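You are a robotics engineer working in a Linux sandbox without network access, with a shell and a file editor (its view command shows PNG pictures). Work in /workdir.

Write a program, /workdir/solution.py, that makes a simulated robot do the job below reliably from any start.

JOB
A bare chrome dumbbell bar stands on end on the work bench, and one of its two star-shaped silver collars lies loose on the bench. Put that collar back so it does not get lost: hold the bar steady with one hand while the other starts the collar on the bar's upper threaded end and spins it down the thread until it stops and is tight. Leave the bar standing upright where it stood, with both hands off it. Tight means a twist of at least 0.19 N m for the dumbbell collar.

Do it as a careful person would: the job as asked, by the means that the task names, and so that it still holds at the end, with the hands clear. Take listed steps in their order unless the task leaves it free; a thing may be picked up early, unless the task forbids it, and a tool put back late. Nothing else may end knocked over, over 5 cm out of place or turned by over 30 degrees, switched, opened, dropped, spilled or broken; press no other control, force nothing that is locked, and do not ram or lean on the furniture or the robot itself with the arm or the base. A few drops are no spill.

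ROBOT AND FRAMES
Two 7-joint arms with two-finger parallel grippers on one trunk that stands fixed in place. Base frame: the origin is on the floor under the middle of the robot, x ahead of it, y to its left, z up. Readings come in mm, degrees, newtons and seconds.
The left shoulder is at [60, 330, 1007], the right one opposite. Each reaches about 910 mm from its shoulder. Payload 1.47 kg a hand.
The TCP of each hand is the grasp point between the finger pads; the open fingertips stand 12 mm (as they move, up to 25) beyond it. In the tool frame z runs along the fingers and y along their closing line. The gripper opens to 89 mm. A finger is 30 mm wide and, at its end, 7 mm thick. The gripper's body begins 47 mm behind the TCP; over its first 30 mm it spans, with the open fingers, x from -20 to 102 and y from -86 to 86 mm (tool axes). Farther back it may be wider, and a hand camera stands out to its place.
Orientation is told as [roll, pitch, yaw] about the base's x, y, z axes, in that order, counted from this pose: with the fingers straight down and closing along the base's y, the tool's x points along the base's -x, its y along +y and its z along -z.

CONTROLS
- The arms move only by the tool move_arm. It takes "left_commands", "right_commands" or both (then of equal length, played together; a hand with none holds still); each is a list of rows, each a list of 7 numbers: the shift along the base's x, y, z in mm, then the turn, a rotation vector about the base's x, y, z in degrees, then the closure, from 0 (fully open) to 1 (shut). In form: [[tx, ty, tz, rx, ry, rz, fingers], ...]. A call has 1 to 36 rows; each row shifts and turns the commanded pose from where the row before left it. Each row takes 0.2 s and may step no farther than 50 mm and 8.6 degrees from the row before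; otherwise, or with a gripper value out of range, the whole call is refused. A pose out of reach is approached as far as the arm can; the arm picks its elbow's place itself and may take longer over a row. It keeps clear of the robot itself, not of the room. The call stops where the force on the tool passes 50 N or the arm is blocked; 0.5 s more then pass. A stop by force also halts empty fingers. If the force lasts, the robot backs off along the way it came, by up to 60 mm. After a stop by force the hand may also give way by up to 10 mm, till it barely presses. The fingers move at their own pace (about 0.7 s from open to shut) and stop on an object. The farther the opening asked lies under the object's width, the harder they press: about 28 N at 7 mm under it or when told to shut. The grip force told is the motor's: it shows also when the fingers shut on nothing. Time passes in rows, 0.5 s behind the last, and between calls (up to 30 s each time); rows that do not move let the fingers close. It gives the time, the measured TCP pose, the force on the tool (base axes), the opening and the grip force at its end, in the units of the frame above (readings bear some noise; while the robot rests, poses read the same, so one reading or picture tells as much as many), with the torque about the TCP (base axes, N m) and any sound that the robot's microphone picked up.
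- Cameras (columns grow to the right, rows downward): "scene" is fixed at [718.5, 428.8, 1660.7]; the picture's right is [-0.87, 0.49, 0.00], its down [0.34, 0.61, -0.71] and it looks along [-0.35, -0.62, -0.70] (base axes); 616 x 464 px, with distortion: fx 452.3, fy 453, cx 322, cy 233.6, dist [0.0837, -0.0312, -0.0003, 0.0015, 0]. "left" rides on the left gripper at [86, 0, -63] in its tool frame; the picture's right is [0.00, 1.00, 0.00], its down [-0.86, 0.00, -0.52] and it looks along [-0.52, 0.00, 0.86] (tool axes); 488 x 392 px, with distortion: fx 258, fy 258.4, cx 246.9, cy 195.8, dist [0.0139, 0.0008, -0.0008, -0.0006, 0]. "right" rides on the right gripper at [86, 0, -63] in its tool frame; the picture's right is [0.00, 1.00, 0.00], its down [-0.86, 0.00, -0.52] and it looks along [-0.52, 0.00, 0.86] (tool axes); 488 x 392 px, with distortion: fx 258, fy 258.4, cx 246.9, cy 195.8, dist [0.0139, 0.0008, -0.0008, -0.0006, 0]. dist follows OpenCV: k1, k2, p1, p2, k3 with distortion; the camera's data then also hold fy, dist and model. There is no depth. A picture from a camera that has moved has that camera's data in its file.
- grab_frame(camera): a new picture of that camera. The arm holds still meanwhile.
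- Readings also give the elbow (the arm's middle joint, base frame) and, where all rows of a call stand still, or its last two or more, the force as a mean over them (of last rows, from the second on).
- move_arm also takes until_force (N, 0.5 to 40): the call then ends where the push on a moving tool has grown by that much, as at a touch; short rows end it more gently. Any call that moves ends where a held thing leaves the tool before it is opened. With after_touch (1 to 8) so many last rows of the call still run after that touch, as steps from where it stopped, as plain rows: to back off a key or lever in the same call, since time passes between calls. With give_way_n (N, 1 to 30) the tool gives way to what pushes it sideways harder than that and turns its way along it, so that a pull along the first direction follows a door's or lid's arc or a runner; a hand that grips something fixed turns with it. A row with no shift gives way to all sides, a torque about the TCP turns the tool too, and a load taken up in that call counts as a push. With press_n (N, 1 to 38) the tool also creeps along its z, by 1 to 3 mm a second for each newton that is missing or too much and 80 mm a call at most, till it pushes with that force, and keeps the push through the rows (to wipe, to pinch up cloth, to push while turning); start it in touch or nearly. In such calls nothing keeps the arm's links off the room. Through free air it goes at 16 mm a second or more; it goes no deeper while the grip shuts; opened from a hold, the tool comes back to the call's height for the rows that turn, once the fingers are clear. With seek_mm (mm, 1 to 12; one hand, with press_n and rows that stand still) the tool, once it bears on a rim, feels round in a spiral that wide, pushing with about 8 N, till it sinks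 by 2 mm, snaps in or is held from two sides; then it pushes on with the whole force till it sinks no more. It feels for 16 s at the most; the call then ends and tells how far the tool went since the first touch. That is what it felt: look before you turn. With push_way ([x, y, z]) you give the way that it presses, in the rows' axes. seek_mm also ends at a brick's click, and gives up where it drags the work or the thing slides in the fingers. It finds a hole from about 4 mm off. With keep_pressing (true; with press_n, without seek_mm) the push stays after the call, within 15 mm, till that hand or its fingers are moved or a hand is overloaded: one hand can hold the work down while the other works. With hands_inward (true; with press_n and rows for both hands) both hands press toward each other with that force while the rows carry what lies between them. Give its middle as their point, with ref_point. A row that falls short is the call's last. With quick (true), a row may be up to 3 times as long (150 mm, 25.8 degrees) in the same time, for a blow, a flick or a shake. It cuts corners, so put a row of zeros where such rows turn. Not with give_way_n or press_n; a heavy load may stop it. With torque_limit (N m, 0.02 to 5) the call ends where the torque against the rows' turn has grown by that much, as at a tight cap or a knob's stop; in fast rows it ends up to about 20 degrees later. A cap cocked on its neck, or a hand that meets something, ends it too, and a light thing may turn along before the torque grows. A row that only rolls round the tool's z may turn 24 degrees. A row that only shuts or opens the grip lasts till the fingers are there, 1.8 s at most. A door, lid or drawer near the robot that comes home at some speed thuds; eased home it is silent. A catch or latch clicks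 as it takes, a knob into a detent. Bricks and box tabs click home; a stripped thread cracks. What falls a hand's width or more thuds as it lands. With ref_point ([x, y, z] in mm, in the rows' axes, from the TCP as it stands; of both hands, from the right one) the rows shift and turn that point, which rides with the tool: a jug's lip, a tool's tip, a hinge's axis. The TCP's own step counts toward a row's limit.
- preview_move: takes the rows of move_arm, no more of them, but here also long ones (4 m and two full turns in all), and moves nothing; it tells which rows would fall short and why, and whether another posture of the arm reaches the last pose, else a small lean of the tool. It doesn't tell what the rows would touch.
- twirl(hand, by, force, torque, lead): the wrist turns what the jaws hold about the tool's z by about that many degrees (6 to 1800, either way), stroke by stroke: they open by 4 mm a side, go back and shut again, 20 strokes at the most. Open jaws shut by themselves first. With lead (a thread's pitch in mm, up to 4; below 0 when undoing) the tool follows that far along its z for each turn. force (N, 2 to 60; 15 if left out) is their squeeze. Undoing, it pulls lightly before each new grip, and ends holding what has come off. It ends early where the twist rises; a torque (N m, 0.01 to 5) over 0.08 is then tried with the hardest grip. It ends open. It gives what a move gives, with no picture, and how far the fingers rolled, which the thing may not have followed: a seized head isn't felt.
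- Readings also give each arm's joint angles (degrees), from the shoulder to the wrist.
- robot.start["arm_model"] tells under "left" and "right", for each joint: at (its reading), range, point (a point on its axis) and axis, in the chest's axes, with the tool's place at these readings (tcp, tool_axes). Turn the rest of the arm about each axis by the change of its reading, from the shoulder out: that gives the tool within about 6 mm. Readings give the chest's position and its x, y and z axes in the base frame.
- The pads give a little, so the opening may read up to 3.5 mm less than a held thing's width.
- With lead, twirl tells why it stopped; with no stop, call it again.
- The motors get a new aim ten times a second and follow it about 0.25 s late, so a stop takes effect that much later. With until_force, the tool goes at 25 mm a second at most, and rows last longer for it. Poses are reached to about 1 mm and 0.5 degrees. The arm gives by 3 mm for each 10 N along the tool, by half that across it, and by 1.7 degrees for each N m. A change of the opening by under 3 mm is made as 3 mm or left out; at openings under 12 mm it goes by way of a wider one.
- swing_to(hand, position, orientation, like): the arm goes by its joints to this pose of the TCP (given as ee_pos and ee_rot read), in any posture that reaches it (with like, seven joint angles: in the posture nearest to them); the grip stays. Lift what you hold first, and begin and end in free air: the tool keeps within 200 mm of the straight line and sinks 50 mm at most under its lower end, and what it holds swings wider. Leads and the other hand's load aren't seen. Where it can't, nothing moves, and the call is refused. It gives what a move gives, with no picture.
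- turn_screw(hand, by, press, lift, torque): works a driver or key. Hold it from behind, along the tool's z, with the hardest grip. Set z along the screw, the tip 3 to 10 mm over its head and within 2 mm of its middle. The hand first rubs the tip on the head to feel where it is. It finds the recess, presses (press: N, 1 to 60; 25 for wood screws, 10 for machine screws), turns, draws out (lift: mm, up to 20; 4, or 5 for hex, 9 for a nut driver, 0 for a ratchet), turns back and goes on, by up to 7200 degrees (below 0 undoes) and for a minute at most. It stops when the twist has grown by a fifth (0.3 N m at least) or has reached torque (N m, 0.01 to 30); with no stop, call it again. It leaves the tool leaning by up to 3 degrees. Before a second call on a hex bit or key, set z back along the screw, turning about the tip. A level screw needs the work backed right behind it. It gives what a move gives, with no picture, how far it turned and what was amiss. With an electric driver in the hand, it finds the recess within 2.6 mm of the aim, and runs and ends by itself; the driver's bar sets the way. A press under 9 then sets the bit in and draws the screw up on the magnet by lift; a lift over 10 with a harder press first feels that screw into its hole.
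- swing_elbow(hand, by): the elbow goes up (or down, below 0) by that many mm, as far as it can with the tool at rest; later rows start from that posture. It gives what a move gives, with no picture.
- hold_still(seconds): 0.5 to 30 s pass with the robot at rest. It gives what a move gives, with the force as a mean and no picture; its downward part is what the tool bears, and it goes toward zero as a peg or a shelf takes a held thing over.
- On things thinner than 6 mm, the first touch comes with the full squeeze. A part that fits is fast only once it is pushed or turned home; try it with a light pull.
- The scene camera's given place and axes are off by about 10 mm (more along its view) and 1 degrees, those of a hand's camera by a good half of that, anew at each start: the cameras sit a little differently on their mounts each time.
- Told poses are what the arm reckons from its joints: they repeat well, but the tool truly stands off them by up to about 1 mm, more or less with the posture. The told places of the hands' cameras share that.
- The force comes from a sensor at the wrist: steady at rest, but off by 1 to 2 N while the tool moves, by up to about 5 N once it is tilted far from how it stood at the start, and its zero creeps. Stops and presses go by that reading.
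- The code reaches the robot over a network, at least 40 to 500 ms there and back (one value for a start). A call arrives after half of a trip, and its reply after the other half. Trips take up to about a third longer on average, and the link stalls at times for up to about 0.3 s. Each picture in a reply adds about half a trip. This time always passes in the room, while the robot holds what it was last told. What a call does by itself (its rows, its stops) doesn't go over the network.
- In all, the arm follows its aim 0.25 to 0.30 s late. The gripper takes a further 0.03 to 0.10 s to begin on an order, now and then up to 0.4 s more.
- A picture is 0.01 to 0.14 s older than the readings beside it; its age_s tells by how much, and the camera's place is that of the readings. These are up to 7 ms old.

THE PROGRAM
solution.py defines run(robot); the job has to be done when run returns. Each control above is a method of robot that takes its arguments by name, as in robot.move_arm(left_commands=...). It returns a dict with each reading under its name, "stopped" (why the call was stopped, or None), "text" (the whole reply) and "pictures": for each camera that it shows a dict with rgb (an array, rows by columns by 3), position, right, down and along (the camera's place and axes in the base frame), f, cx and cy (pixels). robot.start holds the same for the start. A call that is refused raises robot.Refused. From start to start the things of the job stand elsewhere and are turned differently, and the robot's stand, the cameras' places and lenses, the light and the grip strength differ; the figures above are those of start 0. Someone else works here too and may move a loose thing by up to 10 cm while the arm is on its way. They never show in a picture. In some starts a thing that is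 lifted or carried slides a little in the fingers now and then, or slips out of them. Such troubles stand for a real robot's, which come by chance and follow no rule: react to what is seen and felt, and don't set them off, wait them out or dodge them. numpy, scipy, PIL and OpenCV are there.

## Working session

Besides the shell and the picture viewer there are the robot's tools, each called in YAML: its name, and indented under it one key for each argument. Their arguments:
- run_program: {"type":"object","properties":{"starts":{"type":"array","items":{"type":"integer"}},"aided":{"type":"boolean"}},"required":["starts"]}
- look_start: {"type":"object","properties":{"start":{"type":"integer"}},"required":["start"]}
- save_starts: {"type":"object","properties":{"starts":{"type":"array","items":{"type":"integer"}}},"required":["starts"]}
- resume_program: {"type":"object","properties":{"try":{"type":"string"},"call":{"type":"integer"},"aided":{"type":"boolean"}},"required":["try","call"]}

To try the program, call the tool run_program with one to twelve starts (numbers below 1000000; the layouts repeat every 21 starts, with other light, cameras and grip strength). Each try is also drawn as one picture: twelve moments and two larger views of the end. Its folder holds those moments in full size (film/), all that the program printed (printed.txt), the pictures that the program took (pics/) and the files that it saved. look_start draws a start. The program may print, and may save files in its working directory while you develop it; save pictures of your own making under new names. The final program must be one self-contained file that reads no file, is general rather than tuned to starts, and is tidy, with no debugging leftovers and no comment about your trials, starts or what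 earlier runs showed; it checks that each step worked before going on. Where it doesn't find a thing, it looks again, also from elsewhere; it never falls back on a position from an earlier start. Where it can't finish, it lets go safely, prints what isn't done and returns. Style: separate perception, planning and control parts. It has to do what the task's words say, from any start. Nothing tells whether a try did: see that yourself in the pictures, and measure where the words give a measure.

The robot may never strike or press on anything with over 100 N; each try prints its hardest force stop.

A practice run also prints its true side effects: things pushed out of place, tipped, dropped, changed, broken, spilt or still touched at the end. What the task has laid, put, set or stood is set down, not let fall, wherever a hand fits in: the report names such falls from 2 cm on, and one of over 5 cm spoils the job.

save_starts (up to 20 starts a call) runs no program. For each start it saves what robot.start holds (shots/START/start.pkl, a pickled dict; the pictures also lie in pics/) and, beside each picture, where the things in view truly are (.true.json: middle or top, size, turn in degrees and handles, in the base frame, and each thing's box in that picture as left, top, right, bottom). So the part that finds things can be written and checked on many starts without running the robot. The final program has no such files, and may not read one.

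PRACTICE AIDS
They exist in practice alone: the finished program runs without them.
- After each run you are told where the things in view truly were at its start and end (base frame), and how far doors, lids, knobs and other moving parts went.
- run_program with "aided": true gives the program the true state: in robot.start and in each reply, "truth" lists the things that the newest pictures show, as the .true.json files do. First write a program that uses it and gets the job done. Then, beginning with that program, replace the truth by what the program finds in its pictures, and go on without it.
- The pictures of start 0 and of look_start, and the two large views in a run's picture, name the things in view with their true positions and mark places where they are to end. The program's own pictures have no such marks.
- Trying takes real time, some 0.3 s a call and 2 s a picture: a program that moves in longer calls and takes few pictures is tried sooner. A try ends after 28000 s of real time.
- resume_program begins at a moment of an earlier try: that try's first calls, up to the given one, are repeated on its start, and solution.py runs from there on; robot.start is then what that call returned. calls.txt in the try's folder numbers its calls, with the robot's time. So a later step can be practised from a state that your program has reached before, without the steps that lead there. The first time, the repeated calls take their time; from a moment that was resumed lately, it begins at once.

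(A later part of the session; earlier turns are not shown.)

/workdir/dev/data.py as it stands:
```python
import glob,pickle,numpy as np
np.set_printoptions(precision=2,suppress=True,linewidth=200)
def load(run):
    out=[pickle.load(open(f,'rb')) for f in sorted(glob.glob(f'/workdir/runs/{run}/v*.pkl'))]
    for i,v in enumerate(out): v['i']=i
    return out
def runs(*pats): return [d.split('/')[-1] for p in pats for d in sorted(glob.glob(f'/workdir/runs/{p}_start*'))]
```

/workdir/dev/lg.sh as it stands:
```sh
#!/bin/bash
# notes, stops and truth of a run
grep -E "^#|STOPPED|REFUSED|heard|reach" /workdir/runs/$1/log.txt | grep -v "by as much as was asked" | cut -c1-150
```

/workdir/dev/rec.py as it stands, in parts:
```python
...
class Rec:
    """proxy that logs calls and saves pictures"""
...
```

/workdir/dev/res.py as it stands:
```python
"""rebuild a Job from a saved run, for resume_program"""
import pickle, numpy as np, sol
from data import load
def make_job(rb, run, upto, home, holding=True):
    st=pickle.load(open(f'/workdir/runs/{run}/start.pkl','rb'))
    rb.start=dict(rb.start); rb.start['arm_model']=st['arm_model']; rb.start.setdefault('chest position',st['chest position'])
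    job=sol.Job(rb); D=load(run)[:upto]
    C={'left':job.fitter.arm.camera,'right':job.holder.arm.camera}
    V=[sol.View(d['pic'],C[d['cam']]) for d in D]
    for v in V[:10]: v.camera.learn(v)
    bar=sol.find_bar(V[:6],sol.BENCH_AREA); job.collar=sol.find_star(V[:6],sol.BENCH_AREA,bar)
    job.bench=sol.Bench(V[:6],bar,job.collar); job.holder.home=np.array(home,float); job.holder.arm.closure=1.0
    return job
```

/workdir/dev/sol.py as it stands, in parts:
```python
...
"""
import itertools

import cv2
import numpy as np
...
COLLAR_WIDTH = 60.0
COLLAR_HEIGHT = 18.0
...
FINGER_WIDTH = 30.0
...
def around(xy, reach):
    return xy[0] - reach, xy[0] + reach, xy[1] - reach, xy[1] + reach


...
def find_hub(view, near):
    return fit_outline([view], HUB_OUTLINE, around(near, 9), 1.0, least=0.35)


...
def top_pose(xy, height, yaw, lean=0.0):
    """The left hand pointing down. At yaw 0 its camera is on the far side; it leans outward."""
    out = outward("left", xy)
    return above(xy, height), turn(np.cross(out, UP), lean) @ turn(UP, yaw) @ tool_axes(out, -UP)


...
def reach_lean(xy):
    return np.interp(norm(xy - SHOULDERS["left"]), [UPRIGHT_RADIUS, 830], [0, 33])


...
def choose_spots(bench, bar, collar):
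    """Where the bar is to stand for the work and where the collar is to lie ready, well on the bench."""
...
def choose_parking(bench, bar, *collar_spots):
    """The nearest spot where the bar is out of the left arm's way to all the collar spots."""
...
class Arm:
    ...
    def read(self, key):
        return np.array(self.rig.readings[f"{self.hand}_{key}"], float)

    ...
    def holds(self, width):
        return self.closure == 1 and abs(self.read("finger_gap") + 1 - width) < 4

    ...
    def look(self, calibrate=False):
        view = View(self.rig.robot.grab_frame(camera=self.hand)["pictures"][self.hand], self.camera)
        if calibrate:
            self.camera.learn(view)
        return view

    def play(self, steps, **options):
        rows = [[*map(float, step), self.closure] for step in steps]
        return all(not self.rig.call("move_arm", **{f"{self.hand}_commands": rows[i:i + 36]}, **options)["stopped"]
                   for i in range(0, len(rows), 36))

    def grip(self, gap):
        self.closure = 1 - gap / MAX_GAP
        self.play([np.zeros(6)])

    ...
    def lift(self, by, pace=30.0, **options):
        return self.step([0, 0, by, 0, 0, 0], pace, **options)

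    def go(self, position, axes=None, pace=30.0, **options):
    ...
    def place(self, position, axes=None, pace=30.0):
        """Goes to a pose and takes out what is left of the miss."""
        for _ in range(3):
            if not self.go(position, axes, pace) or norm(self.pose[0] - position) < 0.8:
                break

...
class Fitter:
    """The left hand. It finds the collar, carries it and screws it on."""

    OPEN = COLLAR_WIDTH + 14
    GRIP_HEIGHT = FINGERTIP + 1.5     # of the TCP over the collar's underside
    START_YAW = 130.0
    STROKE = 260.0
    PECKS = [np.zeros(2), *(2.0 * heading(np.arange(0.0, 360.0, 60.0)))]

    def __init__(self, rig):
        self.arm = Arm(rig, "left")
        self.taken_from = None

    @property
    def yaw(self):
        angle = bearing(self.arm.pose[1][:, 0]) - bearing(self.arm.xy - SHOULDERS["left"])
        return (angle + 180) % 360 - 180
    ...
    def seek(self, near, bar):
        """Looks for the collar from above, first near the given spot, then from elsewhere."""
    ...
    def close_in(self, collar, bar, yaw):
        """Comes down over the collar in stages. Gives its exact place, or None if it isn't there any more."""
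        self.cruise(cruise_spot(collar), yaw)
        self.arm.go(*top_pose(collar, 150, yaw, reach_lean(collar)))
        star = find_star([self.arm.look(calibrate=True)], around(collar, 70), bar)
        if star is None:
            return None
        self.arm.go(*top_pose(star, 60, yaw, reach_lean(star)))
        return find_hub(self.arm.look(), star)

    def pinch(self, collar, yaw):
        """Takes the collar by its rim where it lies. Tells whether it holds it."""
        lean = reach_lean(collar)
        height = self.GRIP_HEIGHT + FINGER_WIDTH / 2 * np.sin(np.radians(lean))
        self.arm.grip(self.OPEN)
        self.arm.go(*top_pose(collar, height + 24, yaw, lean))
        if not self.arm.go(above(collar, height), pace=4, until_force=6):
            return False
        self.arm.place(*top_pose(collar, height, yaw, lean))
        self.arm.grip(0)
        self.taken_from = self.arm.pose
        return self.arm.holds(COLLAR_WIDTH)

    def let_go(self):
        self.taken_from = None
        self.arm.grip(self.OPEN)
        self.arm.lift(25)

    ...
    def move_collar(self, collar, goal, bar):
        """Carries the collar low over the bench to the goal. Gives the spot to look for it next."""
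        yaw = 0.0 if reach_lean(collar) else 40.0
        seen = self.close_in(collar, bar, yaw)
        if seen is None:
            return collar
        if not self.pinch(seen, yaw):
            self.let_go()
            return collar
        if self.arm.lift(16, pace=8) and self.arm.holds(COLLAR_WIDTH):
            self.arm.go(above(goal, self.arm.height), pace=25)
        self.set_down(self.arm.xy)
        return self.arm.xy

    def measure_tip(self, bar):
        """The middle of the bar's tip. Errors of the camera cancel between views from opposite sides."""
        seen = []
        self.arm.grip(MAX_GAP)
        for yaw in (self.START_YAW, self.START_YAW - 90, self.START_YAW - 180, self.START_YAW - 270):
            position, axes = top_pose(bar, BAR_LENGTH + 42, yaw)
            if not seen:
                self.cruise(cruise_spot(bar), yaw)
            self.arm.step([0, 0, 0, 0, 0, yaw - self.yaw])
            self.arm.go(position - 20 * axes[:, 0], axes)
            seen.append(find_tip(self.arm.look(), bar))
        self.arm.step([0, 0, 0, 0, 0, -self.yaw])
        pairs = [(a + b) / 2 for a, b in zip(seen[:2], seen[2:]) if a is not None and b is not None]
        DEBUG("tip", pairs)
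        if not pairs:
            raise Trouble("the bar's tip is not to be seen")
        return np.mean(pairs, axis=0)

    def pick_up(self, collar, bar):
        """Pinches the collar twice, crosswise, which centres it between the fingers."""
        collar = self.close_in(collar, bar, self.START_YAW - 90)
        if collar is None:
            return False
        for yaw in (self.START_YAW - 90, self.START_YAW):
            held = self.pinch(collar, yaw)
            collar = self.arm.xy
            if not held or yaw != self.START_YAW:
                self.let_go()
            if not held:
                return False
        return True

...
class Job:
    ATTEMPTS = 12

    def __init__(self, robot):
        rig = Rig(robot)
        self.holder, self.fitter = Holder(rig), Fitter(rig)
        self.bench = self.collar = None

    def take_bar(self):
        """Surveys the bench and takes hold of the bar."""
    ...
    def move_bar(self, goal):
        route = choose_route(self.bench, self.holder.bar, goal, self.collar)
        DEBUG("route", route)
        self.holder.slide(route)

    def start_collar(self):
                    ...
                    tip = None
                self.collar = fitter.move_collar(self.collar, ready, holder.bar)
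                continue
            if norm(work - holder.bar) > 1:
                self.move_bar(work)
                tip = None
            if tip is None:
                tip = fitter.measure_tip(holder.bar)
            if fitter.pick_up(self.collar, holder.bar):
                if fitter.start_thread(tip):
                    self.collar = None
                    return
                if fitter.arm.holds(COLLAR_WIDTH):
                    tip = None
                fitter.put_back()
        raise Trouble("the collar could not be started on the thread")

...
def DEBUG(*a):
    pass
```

```bash
cd /workdir; dev/lg.sh 020_start2 | grep -vE "stroke|# fit|# star" | cut -c1-130; tail -60 runs/020_start2/log.txt | cut -c1-200
```

```text
# spots [590. 236.] [600.9 153.4] [598.95 144.43] [659.63 309.06] 48.0 95.875984
# route [array([616.,  72.])]
# felt [-0.2  -1.12 11.33]
# felt [ 0.23 -0.52 11.79]
    STOPPED stopped in row 1 (left hand): the held thing left the tool; the commanded pose is now the 
# spots [594. 238.] [615.6  72.6] [595.62 135.05] [659.18 298.6 ] 44.0 103.875984
    STOPPED stopped in row 4 (left hand): the held thing left the tool; the commanded pose is now the 
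# spots [642. 302.] [615.6  72.6] [602.1  153.86] [642. 302.] 52.0 88.0
# route [array([602.1 , 153.86])]
# felt [-0.71  1.13 10.02]
# felt [-0.24  1.24 11.65]
# tip [array([599.6 , 147.65]), array([599.4, 147.4])]
    STOPPED stopped in row 5 (left hand): the held thing left the tool; the commanded pose is now the 
# spots [616. 286.] [602.3 153.7] [602.3 153.7] [659.91 319.53] 52.0 84.688385
# route [array([608., 120.])]
# felt [ 0.3  -0.39 12.07]
# spots [664. 320.] [607.6 120.5] [607.92 172.89] [664. 320.] 56.0 83.08839
# route [array([607.92, 172.89])]
# felt [ 0.02  1.34 10.82]
# tip [array([605.2, 164.1]), array([605.2, 164. ])]
# touch False [ 605.1  164.2 1133.6]
# spots [662. 320.] [608.4 173. ] [608.4 173. ] [662. 320.] 56.0 83.08839
# tip [array([605.15, 164.  ]), array([605.25, 164.35])]
    STOPPED stopped in row 10 (left hand): the held thing left the tool; the commanded pose is now the
     ['heard: thud']
# spots [622. 318.] [608.4 173. ] [608.4 173. ] [622. 318.] 56.0 72.0
# touch False [ 605.1  163.5 1133.3]
    STOPPED stopped in row 8 (left hand): the held thing left the tool; the commanded pose is now the 
     ['heard: thud']
# spots [594. 260.] [608.4 173. ] [598.95 144.43] [659.63 309.06] 48.0 95.875984
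# route [array([616.,  96.])]
# felt [ 0.23 -0.84 12.26]
# felt [-0.17 -0.88 12.62]
# spots [660. 310.] [615.5  97.4] [602.1  153.86] [660. 310.] 52.0 91.875984
# route [array([602.1 , 153.86])]
# felt [-0.33  0.39 11.5 ]
# felt [-0.42  0.59 11.27]
# tip [array([598.6, 142.1]), array([598.6 , 142.25])]
    STOPPED stopped in row 6 (left hand): the held thing left the tool; the commanded pose is now the 
     ['heard: thud']
# spots [638. 316.] [601.9 153.7] [601.9 153.7] [638. 316.] 48.0 88.0
    STOPPED stopped in row 10 (left hand): the held thing left the tool; the commanded pose is now the
     ['heard: thud']
# spots [630. 326.] [601.9 153.7] [601.9 153.7] [630. 326.] 48.0 80.0
# touch True [ 598.3  142.3 1140.9]
# pull 10.84
    STOPPED stopped in row 9 (left hand): the torque grew by the amount asked; the commanded pose is n
# torque 0.13
# torque 0.13
# torque 0.13
# torque 0.21
# torque 0.22
# torque 0.26
# torque 0.27
# torque 0.27
# torque 0.27
# route [array([ 718.1, -122.4])]
# felt [ 0.72 -0.68 10.93]
# felt [ 0.73 -1.23 10.54]
# felt [ 0.69 -0.66 11.73]
# felt [ 0.15 -0.68 11.77]
# felt [ 0.59 -0.79 11.86]
# felt [ 0.18 -0.72 11.8 ]
670 hold_ 0 {'seconds': 0.5} t=1482.8 l p=[600.1, 474.4, 1179.3] F=[-1.86, 1.38, -0.56] T=[-0.24, -0.26, -0.01] gap=74.0 g=0.1 q=[2, 31, -35, 42, 18, 111, 82]
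670 hold_ 0 {'seconds': 0.5} t=1482.8 r p=[602.3, 155.1, 994.1] F=[-0.93, 0.38, -0.22] T=[0.21, 0.08, -0.08] gap=26.0 g=20.5 q=[30, 33, 0, 99, 121, 60, -140]
671 move_ 3  t=1484.2 r p=[602.2, 154.2, 994.3] F=[-0.8, -0.4, -3.9] T=[0.22, 0.01, -0.09] gap=26.0 g=19.9 q=[30, 33, 0, 99, 121, 60, -140]
     truth [('bar', [597.0, 137.0, 940.0], 170.0, 1), ('collar', [597.0, 135.0, 1050.0], -41.0, 1)]
672 hold_ 0 {'seconds': 0.5} t=1485.4 l p=[600.2, 474.4, 1179.2] F=[-1.94, 1.37, -0.57] T=[-0.22, -0.25, 0.0] gap=74.0 g=0.0 q=[2, 31, -35, 42, 18, 111, 82]
672 hold_ 0 {'seconds': 0.5} t=1485.4 r p=[602.1, 154.4, 994.3] F=[-0.55, -0.23, -5.93] T=[0.25, 0.01, -0.05] gap=26.0 g=20.3 q=[30, 33, 0, 99, 121, 60, -140]
673 move_ 2  t=1486.5 r p=[602.2, 154.3, 994.4] F=[-0.5, -0.5, -10.4] T=[0.28, 0.0, -0.07] gap=26.5 g=19.2 q=[30, 33, 0, 99, 121, 61, -141]
674 hold_ 0 {'seconds': 0.5} t=1487.8 l p=[600.3, 474.4, 1179.2] F=[-1.9, 1.41, -0.59] T=[-0.25, -0.27, -0.01] gap=74.0 g=0.1 q=[2, 31, -35, 42, 18, 111, 82]
674 hold_ 0 {'seconds': 0.5} t=1487.8 r p=[602.1, 154.2, 994.4] F=[-0.49, -0.65, -10.75] T=[0.23, 0.0, -0.06] gap=26.8 g=18.6 q=[30, 33, 0, 99, 121, 61, -140]
     truth [('bar', [597.0, 136.0, 940.0], 170.0, 1), ('collar', [597.0, 134.0, 1050.0], -41.0, 1)]
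675 move_ 1  t=1488.8 r p=[602.1, 154.4, 994.4] F=[-0.8, -1.0, -12.0] T=[0.25, 0.01, -0.07] gap=26.8 g=18.3 q=[30, 33, 0, 99, 121, 60, -140]
676 hold_ 0 {'seconds': 0.5} t=1490.0 l p=[600.3, 474.4, 1179.2] F=[-1.92, 1.4, -0.56] T=[-0.2, -0.24, 0.0] gap=74.0 g=0.1 q=[2, 31, -35, 42, 18, 111, 82]
676 hold_ 0 {'seconds': 0.5} t=1490.0 r p=[602.2, 154.3, 994.4] F=[-0.51, -0.85, -11.93] T=[0.26, -0.02, -0.06] gap=26.8 g=19.1 q=[30, 33, 0, 99, 121, 60, -140]
677 move_ 11  t=1493.0 r p=[622.2, 108.6, 994.7] F=[-0.85, -0.33, -11.15] T=[0.37, 0.05, -0.04] gap=26.8 g=18.7 q=[26, 32, -2, 102, 120, 63, -140]
     truth [('bar', [616.0, 92.0, 940.0], 170.0, 3), ('collar', [616.0, 86.0, 1050.0], -41.0, 3)]
# felt [ 0.72 -0.68 10.93]
678 move_ 11  t=1496.0 r p=[641.0, 63.0, 995.0] F=[-0.86, 0.22, -10.76] T=[0.51, 0.05, -0.05] gap=26.8 g=18.9 q=[23, 30, -3, 104, 120, 66, -140]
     truth [('bar', [635.0, 48.0, 940.0], 167.0, 4), ('collar', [634.0, 40.0, 1050.0], -44.0, 4)]
# felt [ 0.73 -1.23 10.54]
679 move_ 11  t=1499.0 r p=[660.7, 16.1, 994.9] F=[-0.82, -0.35, -11.95] T=[0.42, -0.03, -0.03] gap=26.8 g=19.6 q=[20, 29, -5, 106, 118, 67, -139]
     truth [('bar', [653.0, 1.0, 940.0], 164.0, 4), ('collar', [652.0, -6.0, 1050.0], -47.0, 4)]
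# felt [ 0.69 -0.66 11.73]
680 move_ 11  t=1502.0 r p=[679.6, -29.3, 994.8] F=[-0.28, -0.33, -11.99] T=[0.32, -0.08, 0.02] gap=26.8 g=18.5 q=[17, 29, -7, 107, 119, 68, -140]
     truth [('bar', [672.0, -44.0, 940.0], 160.0, 5), ('collar', [670.0, -52.0, 1050.0], -50.0, 5)]
# felt [ 0.15 -0.68 11.77]
681 move_ 11  t=1504.9 r p=[699.4, -75.3, 994.5] F=[-0.72, -0.22, -12.08] T=[0.42, 0.02, 0.02] gap=26.8 g=18.4 q=[14, 29, -8, 107, 119, 69, -139]
     truth [('bar', [690.0, -89.0, 940.0], 156.0, 5), ('collar', [688.0, -97.0, 1050.0], -54.0, 5)]
# felt [ 0.59 -0.79 11.86]
682 move_ 11  t=1507.9 r p=[718.3, -121.9, 994.7] F=[-0.31, -0.29, -12.02] T=[0.35, -0.08, 0.04] gap=26.8 g=18.6 q=[11, 29, -10, 106, 120, 69, -139]
     truth [('bar', [708.0, -134.0, 940.0], 152.0, 5), ('collar', [705.0, -143.0, 1050.0], -59.0, 5)]
# felt [ 0.18 -0.72 11.8 ]
683 hold_ 0 {'seconds': 0.5} t=1509.2 l p=[600.4, 474.3, 1179.2] F=[-2.06, 1.62, -0.64] T=[-0.28, -0.25, -0.02] gap=74.0 g=0.1 q=[2, 31, -35, 42, 18, 111, 82]
683 hold_ 0 {'seconds': 0.5} t=1509.2 r p=[718.2, -121.8, 994.7] F=[-0.21, -0.43, -12.07] T=[0.32, -0.09, 0.07] gap=26.8 g=18.3 q=[11, 29, -10, 106, 120, 69, -139]
684 move_ 3  t=1510.5 r p=[718.5, -121.6, 994.7] F=[-0.9, -0.3, -7.8] T=[0.27, 0.06, 0.01] gap=26.8 g=18.4 q=[11, 29, -10, 106, 120, 69, -139]
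     truth [('bar', [709.0, -134.0, 940.0], 152.0, 5), ('collar', [705.0, -142.0, 1050.0], -59.0, 5)]
685 hold_ 0 {'seconds': 0.5} t=1511.8 l p=[600.2, 474.3, 1179.2] F=[-2.09, 1.64, -0.64] T=[-0.29, -0.28, -0.01] gap=74.0 g=0.0 q=[2, 31, -35, 42, 18, 111, 82]
685 hold_ 0 {'seconds': 0.5} t=1511.8 r p=[718.5, -121.6, 994.7] F=[-0.77, -0.4, -6.66] T=[0.28, 0.05, 0.0] gap=26.8 g=18.5 q=[11, 29, -10, 106, 120, 69, -139]
686 move_ 2  t=1512.9 r p=[718.6, -121.4, 994.7] F=[-0.7, -0.4, 0.2] T=[0.22, 0.11, 0.03] gap=26.8 g=19.0 q=[11, 29, -10, 106, 120, 69, -139]
687 hold_ 0 {'seconds': 0.5} t=1514.2 l p=[600.1, 474.3, 1179.3] F=[-2.09, 1.62, -0.65] T=[-0.29, -0.27, -0.02] gap=74.0 g=0.0 q=[2, 31, -35, 42, 18, 111, 82]
687 hold_ 0 {'seconds': 0.5} t=1514.2 r p=[718.5, -121.4, 994.7] F=[-0.66, -0.33, -0.02] T=[0.26, 0.05, 0.0] gap=26.8 g=18.6 q=[11, 29, -10, 106, 120, 69, -139]
688 move_ 1  t=1515.7 r p=[718.8, -121.6, 994.3] F=[-0.27, -0.96, -1.36] T=[0.04, -0.01, 0.04] gap=29.2 g=0.1 q=[11, 29, -10, 106, 119, 68, -139]
     truth [('bar', [710.0, -135.0, 940.0], 152.0, 5), ('collar', [707.0, -143.0, 1050.0], -59.0, 5)]
689 move_ 2  t=1516.9 r p=[719.0, -121.6, 991.5] F=[-0.6, -1.5, 0.5] T=[0.01, -0.01, 0.01] gap=29.2 g=0.0 q=[11, 29, -10, 106, 120, 69, -139]
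     truth [('bar', [710.0, -138.0, 940.0], 152.0, 5), ('collar', [708.0, -148.0, 1050.0], -59.0, 5)]
690 hold_ 0 {'seconds': 0.5} t=1518.2 l p=[600.0, 474.3, 1179.3] F=[-2.08, 1.68, -0.69] T=[-0.27, -0.26, -0.02] gap=74.0 g=0.1 q=[2, 31, -35, 42, 18, 111, 82]
690 hold_ 0 {'seconds': 0.5} t=1518.2 r p=[718.9, -121.5, 991.3] F=[-0.42, -1.59, 0.58] T=[-0.01, 0.01, 0.04] gap=29.2 g=0.1 q=[11, 29, -10, 106, 120, 69, -139]
691 move_ 8  t=1520.6 r p=[719.5, -122.8, 917.5] F=[-1.2, -3.3, 4.0] T=[-0.05, 0.02, 0.01] gap=29.2 g=0.1 q=[11, 38, -10, 105, 123, 74, -146]
     truth [('bar', [708.0, -153.0, 939.0], 152.0, 10), ('collar', [704.0, -172.0, 1047.0], -58.0, 10)]
692 move_ 1  t=1521.8 r p=[720.2, -120.8, 918.4] F=[0.65, -2.2, 3.25] T=[0.2, -0.29, 0.04] gap=15.2 g=20.6 q=[11, 39, -10, 105, 123, 74, -146]
     truth [('bar', [703.0, -149.0, 939.0], 157.0, 10), ('collar', [696.0, -167.0, 1048.0], -54.0, 10)]
693 move_ 1  t=1523.0 r p=[718.6, -121.6, 914.1] F=[-0.13, -2.33, 0.74] T=[0.17, -0.05, 0.05] gap=30.8 g=0.1 q=[11, 39, -10, 105, 123, 74, -146]
     truth [('bar', [704.0, -151.0, 939.0], 157.0, 10), ('collar', [699.0, -169.0, 1048.0], -54.0, 10)]
694 move_ 7  t=1525.1 r p=[719.1, -121.8, 975.8] F=[0.0, -2.0, -1.1] T=[0.1, -0.04, 0.07] gap=31.2 g=0.1 q=[12, 31, -11, 106, 120, 70, -141]
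     truth [('bar', [708.0, -146.0, 940.0], 158.0, 8), ('collar', [706.0, -160.0, 1049.0], -52.0, 8)]
695 move_ 1  t=1526.5 r p=[719.1, -122.5, 975.9] F=[-0.24, -2.04, -0.58] T=[0.08, -0.03, 0.03] gap=88.8 g=0.1 q=[12, 31, -11, 106, 120, 70, -141]
     truth [('bar', [708.0, -146.0, 940.0], 158.0, 8), ('collar', [706.0, -162.0, 1049.0], -52.0, 8)]
696 move_ 10  t=1529.2 r p=[638.1, -248.1, 973.8] F=[0.3, -0.2, -12.8] T=[0.62, -0.18, 0.03] gap=88.8 g=0.0 q=[1, 22, -17, 123, 109, 85, -144]
     truth [('bar', [639.0, -271.0, 937.0], 157.0, 14), ('collar', [626.0, -294.0, 1044.0], -53.0, 14)]
697 grab right v49 
# fit 124 [ 723.3 -204.4] 0.22
```

View /workdir/runs/020_start2/film.png

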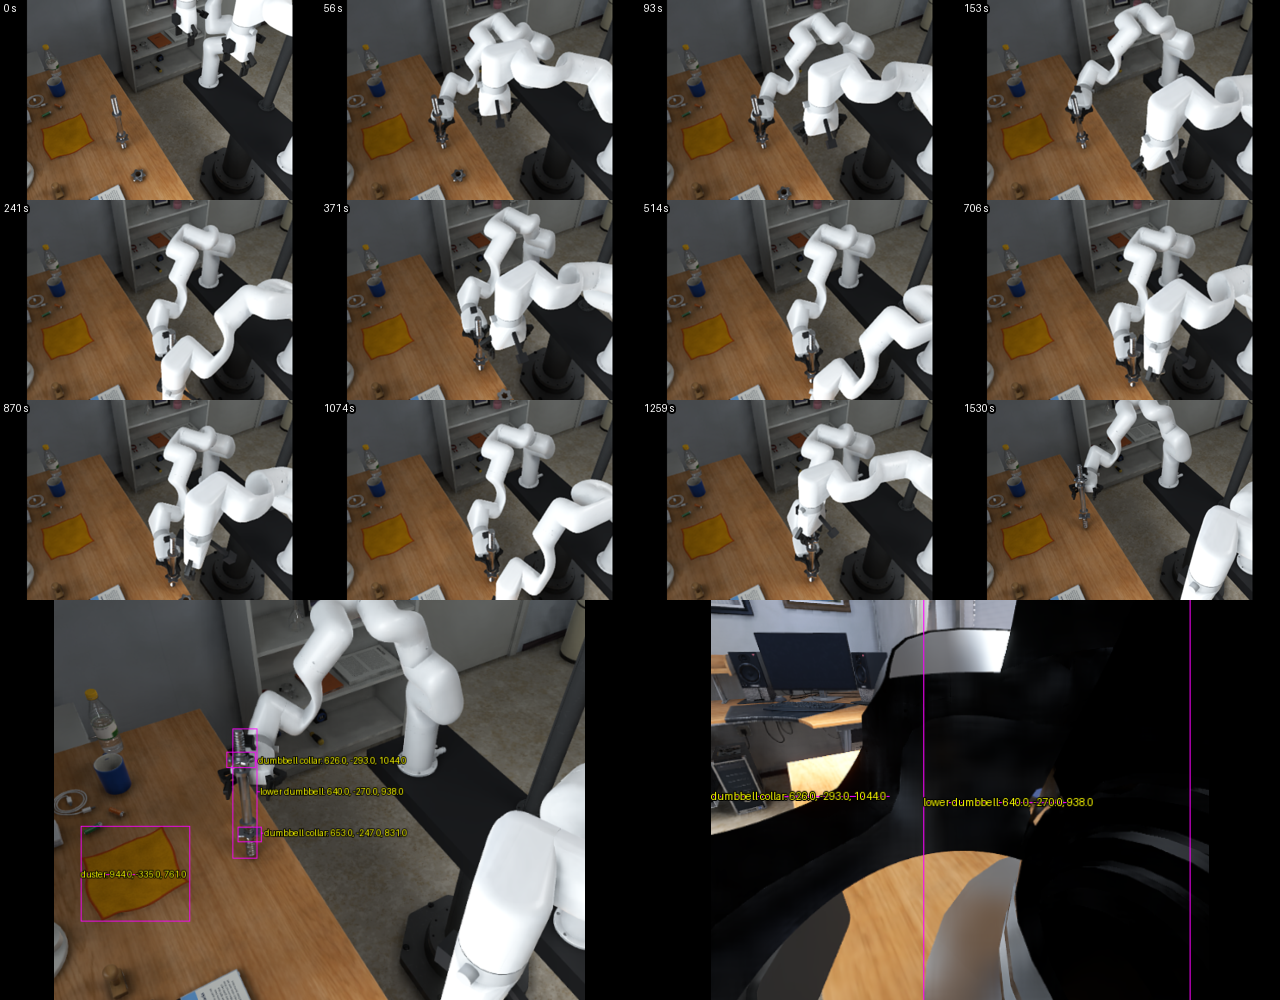

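```bash
cd /workdir; grep -n -B12 -A12 "touch False" runs/020_start2/log.txt | grep -v " r p=" | sed 's/q=\[.*//' | cut -c1-170 | head -64; grep -o "('collar', [^)]*)" runs/020_start2/log.txt | awk -F, '{print $NF}' | uniq -c | tr '\n' ' '
```

```text
378-243 move_ 1  t=703.3 l p=[659.3, 319.7, 782.0] F=[-0.74, 1.09, -0.38] T=[-0.17, -0.06, 0.0] gap=60.0 g=24.9 
379-     truth [('bar', [605.0, 164.0, 940.0], -177.0, 0), ('collar', [660.0, 319.0, 769.0], -78.0, 180)]
380-244 move_ 10  t=706.0 l p=[620.7, 320.5, 1159.0] F=[-0.9, 0.7, -2.5] T=[-0.15, -0.13, 0.0] gap=60.0 g=25.3 
381-     truth [('bar', [605.0, 164.0, 940.0], -177.0, 0), ('collar', [621.0, 320.0, 1146.0], -78.0, 180)]
382-245 move_ 4  t=707.9 l p=[604.6, 164.1, 1160.8] F=[-0.9, 0.7, -2.3] T=[-0.14, -0.12, 0.0] gap=60.0 g=25.2 
383-     truth [('bar', [605.0, 164.0, 940.0], -177.0, 0), ('collar', [605.0, 164.0, 1148.0], -93.0, 180)]
384-246 move_ 1  t=708.9 l p=[605.8, 164.0, 1160.0] F=[-0.8, 0.9, -2.2] T=[-0.15, -0.11, 0.01] gap=60.0 g=24.7 
385-     truth [('bar', [605.0, 164.0, 940.0], -177.0, 0), ('collar', [606.0, 164.0, 1147.0], -93.0, 180)]
386-247 hold_ 0 {'seconds': 0.5} t=710.1 l p=[605.8, 164.0, 1159.8] F=[-0.98, 0.94, -2.11] T=[-0.18, -0.1, 0.01] gap=60.0 g=24.8 
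388-248 move_ 26 {'until_force': 4} t=716.1 l p=[605.1, 164.2, 1133.6] F=[-0.7, 0.9, -2.3] T=[-0.15, -0.09, 0.0] gap=60.0 g=25.2 
389-     truth [('bar', [605.0, 164.0, 940.0], -177.0, 0), ('collar', [605.0, 164.0, 1121.0], -93.0, 180)]
390:# touch False [ 605.1  164.2 1133.6]
391-249 hold_ 0 {'seconds': 0.5} t=717.3 l p=[605.2, 164.3, 1133.5] F=[-0.87, 0.88, -2.16] T=[-0.16, -0.1, 0.0] gap=60.0 g=25.3 
393-     truth [('bar', [605.0, 164.0, 940.0], -177.0, 0), ('collar', [605.0, 164.0, 1120.0], -93.0, 180)]
394-250 move_ 2  t=718.5 l p=[605.6, 164.5, 1169.9] F=[-0.9, 0.7, -2.4] T=[-0.14, -0.11, 0.0] gap=60.0 g=24.0 
395-     truth [('bar', [605.0, 164.0, 940.0], -177.0, 0), ('collar', [606.0, 164.0, 1157.0], -93.0, 180)]
396-251 move_ 6  t=720.5 l p=[619.5, 319.6, 1170.2] F=[-1.2, 0.7, -2.2] T=[-0.13, -0.16, 0.01] gap=60.0 g=24.9 
397-     truth [('bar', [605.0, 164.0, 940.0], -177.0, 0), ('collar', [619.0, 320.0, 1157.0], -78.0, 180)]
398-252 hold_ 0 {'seconds': 0.5} t=721.7 l p=[619.5, 319.9, 1169.9] F=[-0.93, 0.84, -2.14] T=[-0.15, -0.12, 0.0] gap=60.0 g=25.4 
400-253 move_ 13  t=725.2 l p=[659.6, 319.8, 797.4] F=[-1.2, 0.8, -2.4] T=[-0.14, -0.16, 0.0] gap=60.0 g=24.8 
401-     truth [('bar', [605.0, 164.0, 940.0], -177.0, 0), ('collar', [660.0, 320.0, 784.0], -78.0, 180)]
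402-254 move_ 20 {'until_force': 3} t=730.0 l p=[660.4, 320.1, 782.1] F=[-0.9, 0.8, -0.5] T=[-0.16, -0.17, 0.0] gap=60.0 g=24.7 
--
494-324 move_ 4  t=839.4 l p=[606.0, 164.8, 1160.3] F=[-1.3, 1.9, -2.5] T=[-0.31, -0.17, -0.01] gap=59.5 g=25.1 
495-     truth [('bar', [605.0, 164.0, 940.0], -177.0, 0), ('collar', [606.0, 165.0, 1142.0], -75.0, 180)]
496-325 move_ 1  t=840.4 l p=[604.4, 163.8, 1160.0] F=[-1.4, 1.0, -2.3] T=[-0.17, -0.19, 0.0] gap=59.5 g=24.7 
497-     truth [('bar', [605.0, 164.0, 940.0], -177.0, 0), ('collar', [604.0, 164.0, 1142.0], -75.0, 180)]
498-326 move_ 1  t=841.4 l p=[605.8, 164.7, 1159.8] F=[-1.5, 1.1, -2.1] T=[-0.2, -0.19, -0.01] gap=59.5 g=25.1 
499-     truth [('bar', [605.0, 164.0, 940.0], -177.0, 0), ('collar', [605.0, 165.0, 1142.0], -74.0, 180)]
500-327 move_ 1  t=842.4 l p=[605.2, 163.8, 1160.4] F=[-1.3, 1.2, -2.5] T=[-0.22, -0.16, -0.01] gap=59.5 g=25.2 
501-     truth [('bar', [605.0, 164.0, 940.0], -177.0, 0), ('collar', [605.0, 164.0, 1142.0], -75.0, 180)]
502-328 hold_ 0 {'seconds': 0.5} t=843.6 l p=[605.2, 163.9, 1160.4] F=[-1.34, 1.14, -2.3] T=[-0.18, -0.17, -0.01] gap=59.5 g=25.0 
504-329 move_ 27 {'until_force': 4} t=849.7 l p=[605.1, 163.5, 1133.3] F=[-1.4, 1.1, -2.2] T=[-0.2, -0.17, -0.01] gap=59.5 g=24.5 
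505-     truth [('bar', [605.0, 164.0, 940.0], -177.0, 0), ('collar', [605.0, 164.0, 1110.0], -75.0, 180)]
506:# touch False [ 605.1  163.5 1133.3]
507-330 hold_ 0 {'seconds': 0.5} t=851.0 l p=[605.1, 163.6, 1133.3] F=[-1.25, 1.15, -2.24] T=[-0.22, -0.16, 0.0] gap=59.5 g=24.5 
509-     truth [('bar', [605.0, 164.0, 940.0], -177.0, 0), ('collar', [605.0, 164.0, 1109.0], -75.0, 180)]
510-331 move_ 2  t=852.5 l p=[605.6, 163.8, 1170.0] F=[-1.3, 1.1, -1.9] T=[-0.19, -0.16, -0.01] gap=59.5 g=24.8 
511-     truth [('bar', [605.0, 164.0, 940.0], -177.0, 0), ('collar', [605.0, 164.0, 1146.0], -75.0, 180)]
512-332 move_ 6  t=854.4 l p=[619.0, 318.4, 1170.4] F=[-1.3, 0.7, -2.3] T=[-0.13, -0.17, 0.0] gap=59.5 g=24.4 
513-     truth [('bar', [605.0, 164.0, 940.0], -177.0, 0), ('collar', [619.0, 319.0, 1146.0], -59.0, 180)]
514-333 hold_ 0 {'seconds': 0.5} t=855.7 l p=[619.1, 318.6, 1170.2] F=[-1.36, 1.11, -2.21] T=[-0.2, -0.16, -0.01] gap=59.5 g=24.4 
516-334 move_ 13  t=858.0 l p=[619.6, 318.1, 968.7] F=[-1.2, 1.2, -0.9] T=[-0.21, -0.16, -0.02] gap=0.0 g=20.1 
517-    STOPPED stopped in row 8 (left hand): the held thing left the tool; the commanded pose is now the 
518-     ['heard: thud']
     71  180)     102  0)       2  1)       1  0)       3  1)       1  3)       2  4)       6  5)       3  10)       2  8)       1  14) 
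```

```bash
cd /workdir; python - <<'E'
import glob,re
# every carry of the collar: grip reading, then outcome
for f in sorted(glob.glob('runs/01[89]*/log.txt')+glob.glob('runs/020*/log.txt')):
    L=[l for l in open(f).read().split('\n') if ' l p=' in l or 'STOPPED' in l]
    out=[]
    for i,l in enumerate(L[:-3]):
        m=re.search(r'l p=\[(.*?)\].*gap=(.*?) g=(.*?) ',l); n=re.search(r'l p=\[(.*?)\].*gap=(.*?) g=(.*?) ',L[i+1])
        if m and n and 'move_ 1 ' in l and float(m[3])>10 and float(m[2])>50 and float(m[1].split(',')[2])<792 and 'move_ 1 ' not in L[i+1]:
            z=float(m[1].split(',')[2]); slip=[re.search(r'row (\d+)',x)[1]+'/'+str(j) for j,x in enumerate(L[i+2:i+5]) if 'held thing' in x]
            out.append(f"z{z:.1f} gap{m[2]} g{m[3]} {'hi' if float(n[1].split(',')[2])>830 else 'lo'} {slip}")
    print(f[5:-8]); print('   '+'\n   '.join(out))
E
```

```text
018_start5
   z782.0 gap59.6 g27.1 lo []
   z781.4 gap59.9 g27.5 hi []
019_start0
   z782.4 gap60.0 g27.9 lo ['7/1']
   z781.5 gap59.5 g28.1 lo []
   z782.6 gap59.5 g27.7 hi ['10/0']
   z781.7 gap59.5 g27.7 hi []
019_start19
   z781.7 gap59.6 g24.7 lo []
   z782.2 gap59.6 g25.0 hi []
019_start2
   z783.1 gap59.5 g25.2 lo ['5/1']
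   z782.4 gap60.0 g25.2 lo []
   z782.3 gap60.0 g25.1 hi ['4/0']
   z782.8 gap59.5 g24.5 hi ['6/0']
   z782.2 gap59.5 g25.0 hi ['7/0']
019_start3
   z781.8 gap59.7 g23.6 lo []
   z781.9 gap59.7 g24.1 hi []
019_start6
   z781.8 gap59.6 g20.1 lo []
   z782.5 gap59.6 g20.1 hi []
019_start9
   z782.4 gap59.7 g27.1 lo []
   z782.2 gap59.7 g28.0 hi ['6/0']
   z781.7 gap59.7 g27.7 hi []
020_start2
   z782.9 gap60.0 g24.6 lo ['1/1']
   z782.5 gap59.5 g24.9 lo ['4/1']
   z782.3 gap60.0 g24.9 hi ['5/0']
   z782.4 gap59.5 g25.2 lo []
   z782.0 gap60.0 g24.9 hi []
   z782.1 gap59.5 g24.7 hi ['10/0']
   z782.0 gap59.5 g25.3 hi []
   z782.0 gap59.5 g24.9 lo []
   z782.6 gap60.0 g24.5 hi ['6/0']
   z782.4 gap59.5 g24.6 hi ['10/0']
   z781.9 gap60.0 g24.6 hi []
```

```bash
cd /workdir; grep -B9 -A6 "touch True" runs/019_start19/log.txt | grep -v " r p=" | cut -c1-190; grep -m3 "spots\|route" runs/019_start19/log.txt;  grep "route" runs/019_start19/log.txt
cat > dev/exp.py <<'E'
import sys
sys.path.insert(0,'/workdir/dev')
import sol, numpy as np
from sol import *
from rec import Rec
from res import make_job
def setup(robot,run,upto,home):
    rb=Rec(robot)
    sol.DEBUG=lambda *a: print('#',*a,file=rb.log,flush=True)
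    job=make_job(rb,run,upto,home)
    return rb,job
def T(rb):
    c=rb.truth.get('collar',{}); b=rb.truth.get('bar',{})
    return c.get('centre'),c.get('yaw'),c.get('tilt'),'bar',b.get('centre'),b.get('tilt')
E
```

```text
145 move_ 1  t=226.6 l p=[599.5, 143.5, 1160.4] F=[0.2, -0.2, -1.0] T=[0.02, 0.04, -0.01] gap=59.6 g=24.5 q=[32, 30, -24, 46, 12, 106, 124]
     truth [('bar', [599.0, 143.0, 940.0], 151.0, 1), ('collar', [600.0, 143.0, 1147.0], -17.0, 0)]
146 move_ 1  t=227.5 l p=[600.9, 144.2, 1159.8] F=[0.0, -0.2, -1.1] T=[0.02, 0.01, 0.0] gap=59.6 g=24.5 q=[31, 30, -24, 45, 13, 106, 125]
     truth [('bar', [599.0, 143.0, 940.0], 151.0, 1), ('collar', [601.0, 144.0, 1147.0], -17.0, 0)]
147 hold_ 0 {'seconds': 0.5} t=228.7 l p=[600.9, 144.2, 1159.9] F=[0.05, -0.21, -1.15] T=[0.01, 0.01, 0.0] gap=59.6 g=24.7 q=[31, 30, -24, 45, 13, 106, 125]
148 move_ 26 {'until_force': 4} t=233.9 l p=[600.4, 144.1, 1141.3] F=[0.1, 0.1, 0.4] T=[-0.05, -0.01, 0.01] gap=59.6 g=25.0 q=[34, 27, -24, 54, 11, 101, 125]
    STOPPED stopped in row 23 (left hand): the force on the tool changed by as much as was asked; the 
     truth [('bar', [599.0, 143.0, 940.0], 151.0, 1), ('collar', [600.0, 144.0, 1128.0], -17.0, 1)]
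# touch True [ 600.4  144.1 1141.3]
149 move_ 12  t=237.1 l p=[601.7, 144.1, 1139.4] F=[-0.7, -0.9, -4.4] T=[-0.31, -0.11, 0.04] gap=59.6 g=25.1 q=[25, 26, -10, 54, 5, 100, 32]
     truth [('bar', [599.0, 143.0, 940.0], 151.0, 1), ('collar', [602.0, 144.0, 1126.0], -113.0, 1)]
150 move_ 3  t=238.4 l p=[601.4, 143.3, 1139.6] F=[0.0, -0.4, -10.8] T=[-0.34, -0.16, 0.03] gap=59.6 g=24.9 q=[25, 26, -10, 54, 5, 101, 32]
     truth [('bar', [599.0, 143.0, 940.0], 151.0, 1), ('collar', [601.0, 143.0, 1126.0], -113.0, 1)]
151 hold_ 0 {'seconds': 0.5} t=239.5 l p=[601.3, 143.3, 1139.7] F=[-0.02, -0.31, -12.22] T=[-0.34, -0.16, -0.04] gap=59.6 g=24.3 q=[25, 26, -10, 54, 5, 101, 32]
# spots [666. 152.] [554.2  65.2] [598.9 144.4] [659.6 309.1] 100.0 114.30078
# route [array([552.,   8.])]
# spots [656. 310.] [551.1   8.5] [598.9 144.4] [656. 310.] 100.0 117.51318
# route [array([552.,   8.])]
# route [array([598.9, 144.4])]
# route [array([554.1,  65.2])]
```

```bash
cd /workdir; echo 0 > dev/counter.txt; cat > solution.py <<'E'
import sys
sys.path.insert(0,'/workdir/dev')
from exp import *
def run(robot):
    k=int(open('/workdir/dev/counter.txt').read()); open('/workdir/dev/counter.txt','w').write(str(k+1))
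    off,h=[((0,0),0),((0,3),0),((0,7),0),((0,13),0),((0,0),-14),((-3,0),-10)][k]
    rb,job=setup(robot,'019_start19',20,(554.1,65.2))
    a=job.fitter.arm; a.closure=1.0
    a.place(np.array([600.3+off[0],143.8+off[1],1160+h]))
    print(off,h,T(rb))
    a.grip(66); a.play([np.zeros(6)]*5); print(T(rb))
    a.grip(89); a.go(*top_pose(np.array([600.3,143.8]),420,130)); a.look(); print(T(rb))
E
```

```text
(no output)
```

resume_program:
  try: "019_start19"
  call: 147
  aided: true

```text
start 19: the program ran to its end; ended at 243 s after 6 calls; force stops 0; side effects: dumbbell low is still touched; picture: runs/021_start19/film.png
truly, at the start (base frame, mm): lower dumbbell middle [554.0, 69.0, 940.0], turned 155.0 degrees
truly, at the end (base frame, mm): lower dumbbell middle [599.0, 143.0, 940.0], turned 151.0 degrees; dumbbell collar middle [600.0, 143.0, 1128.0], turned -16.0 degrees; dumbbell collar middle [598.0, 143.0, 830.0], turned 151.0 degrees; backup disc case lid middle [830.0, 210.0, 770.0], turned to -0.0 degrees (shut 0.0, open 170.0); backup disc middle [828.0, 210.0, 765.0], turned -90.0 degrees; backup disc case middle [836.0, 210.0, 764.0], turned -90.0 degrees; mix disc case lid middle [832.0, 390.0, 770.0], turned to -0.0 degrees (shut 0.0, open 170.0); mix disc middle [830.0, 390.0, 765.0], turned -90.0 degrees; mix disc case middle [838.0, 390.0, 764.0], turned -90.0 degrees; ink pad middle [1015.0, 180.0, 768.0], turned -90.0 degrees; rubber stamp middle [1000.0, 50.0, 799.0], turned -90.0 degrees
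truly, parts that move: backup disc case lid turns from 0 (shut) to 170 (open) degrees: -0 at the start, -0 to -0 on the way, -0 at the end; mix disc case lid turns from 0 (shut) to 170 (open) degrees: -0 at the start, -0 to -0 on the way, -0 at the end
(0, 0) 0 ([600.0, 143.0, 1146.0], -17.0, 0, 'bar', [599.0, 143.0, 940.0], 1)
([600.0, 143.0, 1128.0], -16.0, 0, 'bar', [599.0, 143.0, 940.0], 0)
([600.0, 143.0, 1128.0], -16.0, 1, 'bar', [599.0, 143.0, 940.0], 1)
```

resume_program:
  try: "019_start19"
  call: 147
  aided: true

```text
start 19: the program ran to its end; ended at 244 s after 8 calls; force stops 0; side effects: dumbbell low collar a tipped; dumbbell low is still touched; picture: runs/022_start19/film.png
truly, at the start (base frame, mm): lower dumbbell middle [554.0, 69.0, 940.0], turned 155.0 degrees
truly, at the end (base frame, mm): lower dumbbell middle [599.0, 143.0, 940.0], turned 151.0 degrees; dumbbell collar middle [598.0, 143.0, 830.0], turned 151.0 degrees; dumbbell collar middle [610.0, 196.0, 769.0], turned -21.0 degrees; backup disc case lid middle [830.0, 210.0, 770.0], turned to -0.0 degrees (shut 0.0, open 170.0); backup disc middle [828.0, 210.0, 765.0], turned -90.0 degrees; backup disc case middle [836.0, 210.0, 764.0], turned -90.0 degrees; mix disc case lid middle [832.0, 390.0, 770.0], turned to -0.0 degrees (shut 0.0, open 170.0); mix disc middle [830.0, 390.0, 765.0], turned -90.0 degrees; mix disc case middle [838.0, 390.0, 764.0], turned -90.0 degrees; ink pad middle [1015.0, 180.0, 768.0], turned -90.0 degrees; rubber stamp middle [1000.0, 50.0, 799.0], turned -90.0 degrees
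truly, parts that move: backup disc case lid turns from 0 (shut) to 170 (open) degrees: -0 at the start, -0 to -0 on the way, -0 at the end; mix disc case lid turns from 0 (shut) to 170 (open) degrees: -0 at the start, -0 to -0 on the way, -0 at the end
(0, 3) 0 ([601.0, 147.0, 1147.0], -17.0, 0, 'bar', [599.0, 143.0, 940.0], 1)
([610.0, 196.0, 769.0], -21.0, 180, 'bar', [599.0, 143.0, 940.0], 0)
([610.0, 196.0, 769.0], -21.0, 180, 'bar', [599.0, 143.0, 940.0], 0)
```

resume_program:
  try: "019_start19"
  call: 147
  aided: true

```text
start 19: the program ran to its end; ended at 245 s after 8 calls; force stops 0; side effects: dumbbell low collar a tipped; dumbbell low collar a on the floor; dumbbell low is still touched; picture: runs/023_start19/film.png
truly, at the start (base frame, mm): lower dumbbell middle [554.0, 69.0, 940.0], turned 155.0 degrees
truly, at the end (base frame, mm): lower dumbbell middle [599.0, 143.0, 940.0], turned 151.0 degrees; dumbbell collar middle [598.0, 143.0, 830.0], turned 151.0 degrees; backup disc case lid middle [830.0, 210.0, 770.0], turned to -0.0 degrees (shut 0.0, open 170.0); backup disc middle [828.0, 210.0, 765.0], turned -90.0 degrees; backup disc case middle [836.0, 210.0, 764.0], turned -90.0 degrees; mix disc case lid middle [832.0, 390.0, 770.0], turned to -0.0 degrees (shut 0.0, open 170.0); mix disc middle [830.0, 390.0, 765.0], turned -90.0 degrees; mix disc case middle [838.0, 390.0, 764.0], turned -90.0 degrees; ink pad middle [1015.0, 180.0, 768.0], turned -90.0 degrees; rubber stamp middle [1000.0, 50.0, 799.0], turned -90.0 degrees
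truly, parts that move: backup disc case lid turns from 0 (shut) to 170 (open) degrees: -0 at the start, -0 to -0 on the way, -0 at the end; mix disc case lid turns from 0 (shut) to 170 (open) degrees: -0 at the start, -0 to -0 on the way, -0 at the end
(0, 7) 0 ([601.0, 151.0, 1147.0], -17.0, 0, 'bar', [599.0, 143.0, 940.0], 1)
([528.0, 221.0, 797.0], -100.0, 88, 'bar', [599.0, 143.0, 940.0], 0)
([528.0, 221.0, 797.0], -100.0, 88, 'bar', [599.0, 143.0, 940.0], 1)
```

resume_program:
  try: "019_start19"
  call: 147
  aided: true

```text
start 19: the program ran to its end; ended at 243 s after 6 calls; force stops 0; side effects: dumbbell low is still touched; picture: runs/024_start19/film.png
truly, at the start (base frame, mm): lower dumbbell middle [554.0, 69.0, 940.0], turned 155.0 degrees
truly, at the end (base frame, mm): lower dumbbell middle [599.0, 143.0, 940.0], turned 151.0 degrees; dumbbell collar middle [598.0, 143.0, 830.0], turned 151.0 degrees; dumbbell collar middle [613.0, 266.0, 769.0], turned -102.0 degrees; backup disc case lid middle [830.0, 210.0, 770.0], turned to -0.0 degrees (shut 0.0, open 170.0); backup disc middle [828.0, 210.0, 765.0], turned -90.0 degrees; backup disc case middle [836.0, 210.0, 764.0], turned -90.0 degrees; mix disc case lid middle [832.0, 390.0, 770.0], turned to -0.0 degrees (shut 0.0, open 170.0); mix disc middle [830.0, 390.0, 765.0], turned -90.0 degrees; mix disc case middle [838.0, 390.0, 764.0], turned -90.0 degrees; ink pad middle [1015.0, 180.0, 768.0], turned -90.0 degrees; rubber stamp middle [1000.0, 50.0, 799.0], turned -90.0 degrees
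truly, parts that move: backup disc case lid turns from 0 (shut) to 170 (open) degrees: -0 at the start, -0 to -0 on the way, -0 at the end; mix disc case lid turns from 0 (shut) to 170 (open) degrees: -0 at the start, -0 to -0 on the way, -0 at the end
(0, 13) 0 ([600.0, 157.0, 1147.0], -17.0, 1, 'bar', [599.0, 143.0, 940.0], 1)
([613.0, 266.0, 769.0], -102.0, 0, 'bar', [599.0, 143.0, 940.0], 1)
([613.0, 266.0, 769.0], -102.0, 0, 'bar', [599.0, 143.0, 940.0], 1)
```

```bash
cd /workdir; cp dev/sol.py dev/sol019.py; python - <<'E'
import re
s=open('dev/sol.py').read()
def rep(a,b):
    global s
    assert s.count(a)==1,(s.count(a),a)
    s=s.replace(a,b)
rep('import itertools\n\n','')
rep('''        """Comes down over the collar in stages. Gives its exact place, or None if it isn't there any more."""
''','''        """Comes down over the collar in stages. Gives its place (None if it is gone) and whether its hub is up."""
''')
rep('''        if star is None:
            return None
        self.arm.go(*top_pose(star, 60, yaw, reach_lean(star)))
        return find_hub(self.arm.look(), star)
''','''        if star is None:
            return None, False
        self.arm.go(*top_pose(star, 60, yaw, reach_lean(star)))
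        hub = find_hub(self.arm.look(), star)
        return (star, False) if hub is None else (hub, True)
''')
rep('''    def pinch(self, collar, yaw):
        """Takes the collar by its rim where it lies. Tells whether it holds it."""
        lean = reach_lean(collar)
        height = self.GRIP_HEIGHT + FINGER_WIDTH / 2 * np.sin(np.radians(lean))
''','''    def pinch(self, collar, yaw, lean=0.0):
        """Takes the collar by its rim where it lies. Tells whether it holds it."""
        height = self.GRIP_HEIGHT + FINGER_WIDTH / 2 * np.sin(np.radians(abs(lean)))
''')
rep('''        seen = self.close_in(collar, bar, yaw)
        if seen is None:
            return collar
        if not self.pinch(seen, yaw):
''','''        seen, _ = self.close_in(collar, bar, yaw)
        if seen is None:
            return collar
        if not self.pinch(seen, yaw, reach_lean(seen)):
''')
rep('''    def measure_tip(self, bar):''','''    def tip_over(self, lean):
        """Leans the hand with the held collar and lets that go on the bench. Gives the collar's place."""
        if self.arm.lift(28, pace=8) and self.arm.go(*top_pose(self.arm.xy, self.arm.height, 0, lean)):
            self.arm.lift(-26, pace=1, until_force=3)
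        self.arm.grip(self.OPEN)
        position, axes = self.arm.pose
        return (position + (self.GRIP_HEIGHT - COLLAR_HEIGHT / 2) * axes[:, 2])[:2]

    def turn_over(self, collar):
        """Turns an upside-down collar up onto its rim and, with a new grip, down onto its other face."""
        if self.pinch(collar, 0, self.BACK_LEAN):
            collar = self.tip_over(self.BACK_LEAN + 84)
            DEBUG("on edge", collar)
            self.arm.go(*top_pose(collar, COLLAR_WIDTH / 2 + 10, 0, self.BACK_LEAN))
            self.arm.grip(0)
            if self.arm.holds(COLLAR_WIDTH):
                collar = self.tip_over(self.BACK_LEAN + 60)
        self.let_go()
        self.arm.go(*top_pose(self.arm.xy, 80, 0))

    def measure_tip(self, bar):''')
rep('''    def pick_up(self, collar, bar):
        """Pinches the collar twice, crosswise, which centres it between the fingers."""
        collar = self.close_in(collar, bar, self.START_YAW - 90)
        if collar is None:
            return False
''','''    def pick_up(self, collar):
        """Pinches the collar twice, crosswise, which centres it between the fingers."""
''')
rep('''    STROKE = 260.0
''','''    STROKE = 260.0
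    BACK_LEAN = -8.0
''')
rep('''            if fitter.pick_up(self.collar, holder.bar):
''','''            seen, hub_up = fitter.close_in(self.collar, holder.bar, fitter.START_YAW - 90)
            if seen is None:
                continue
            if not hub_up:
                fitter.turn_over(seen)
            elif fitter.pick_up(seen):
''')
rep("ATTEMPTS = 12","ATTEMPTS = 30")
rep('around(near, 9), 1.0, least=0.35)','around(near, 9), 1.0, least=0.5)')
open('dev/sol.py','w').write(s)
E
cat > solution.py <<'E'
import sys
sys.path.insert(0,'/workdir/dev')
from exp import *
def run(robot):
    rb,job=setup(robot,'019_start19',20,(554.1,65.2))
    f,h=job.fitter,job.holder
    print(h.arm.kinematics.limits.tolist())
    h.arm.look()
    c=np.array([610.,196.])
    c=f.seek(c,h.bar); work,ready=choose_spots(job.bench,h.bar,c); print(c,work,ready)
    job.collar=c
    job.move_bar(choose_parking(job.bench,h.bar,c,ready)); h.arm.look()
    c=f.move_collar(c,ready,h.bar); c=f.seek(c,h.bar); print(T(rb))
    seen,up=f.close_in(c,h.bar,40); print(seen,up,rb.n)
    f.turn_over(seen); print(T(rb))
    c=f.seek(c,h.bar); print(f.close_in(c,h.bar,40))
E
```

```text
(no output)
```

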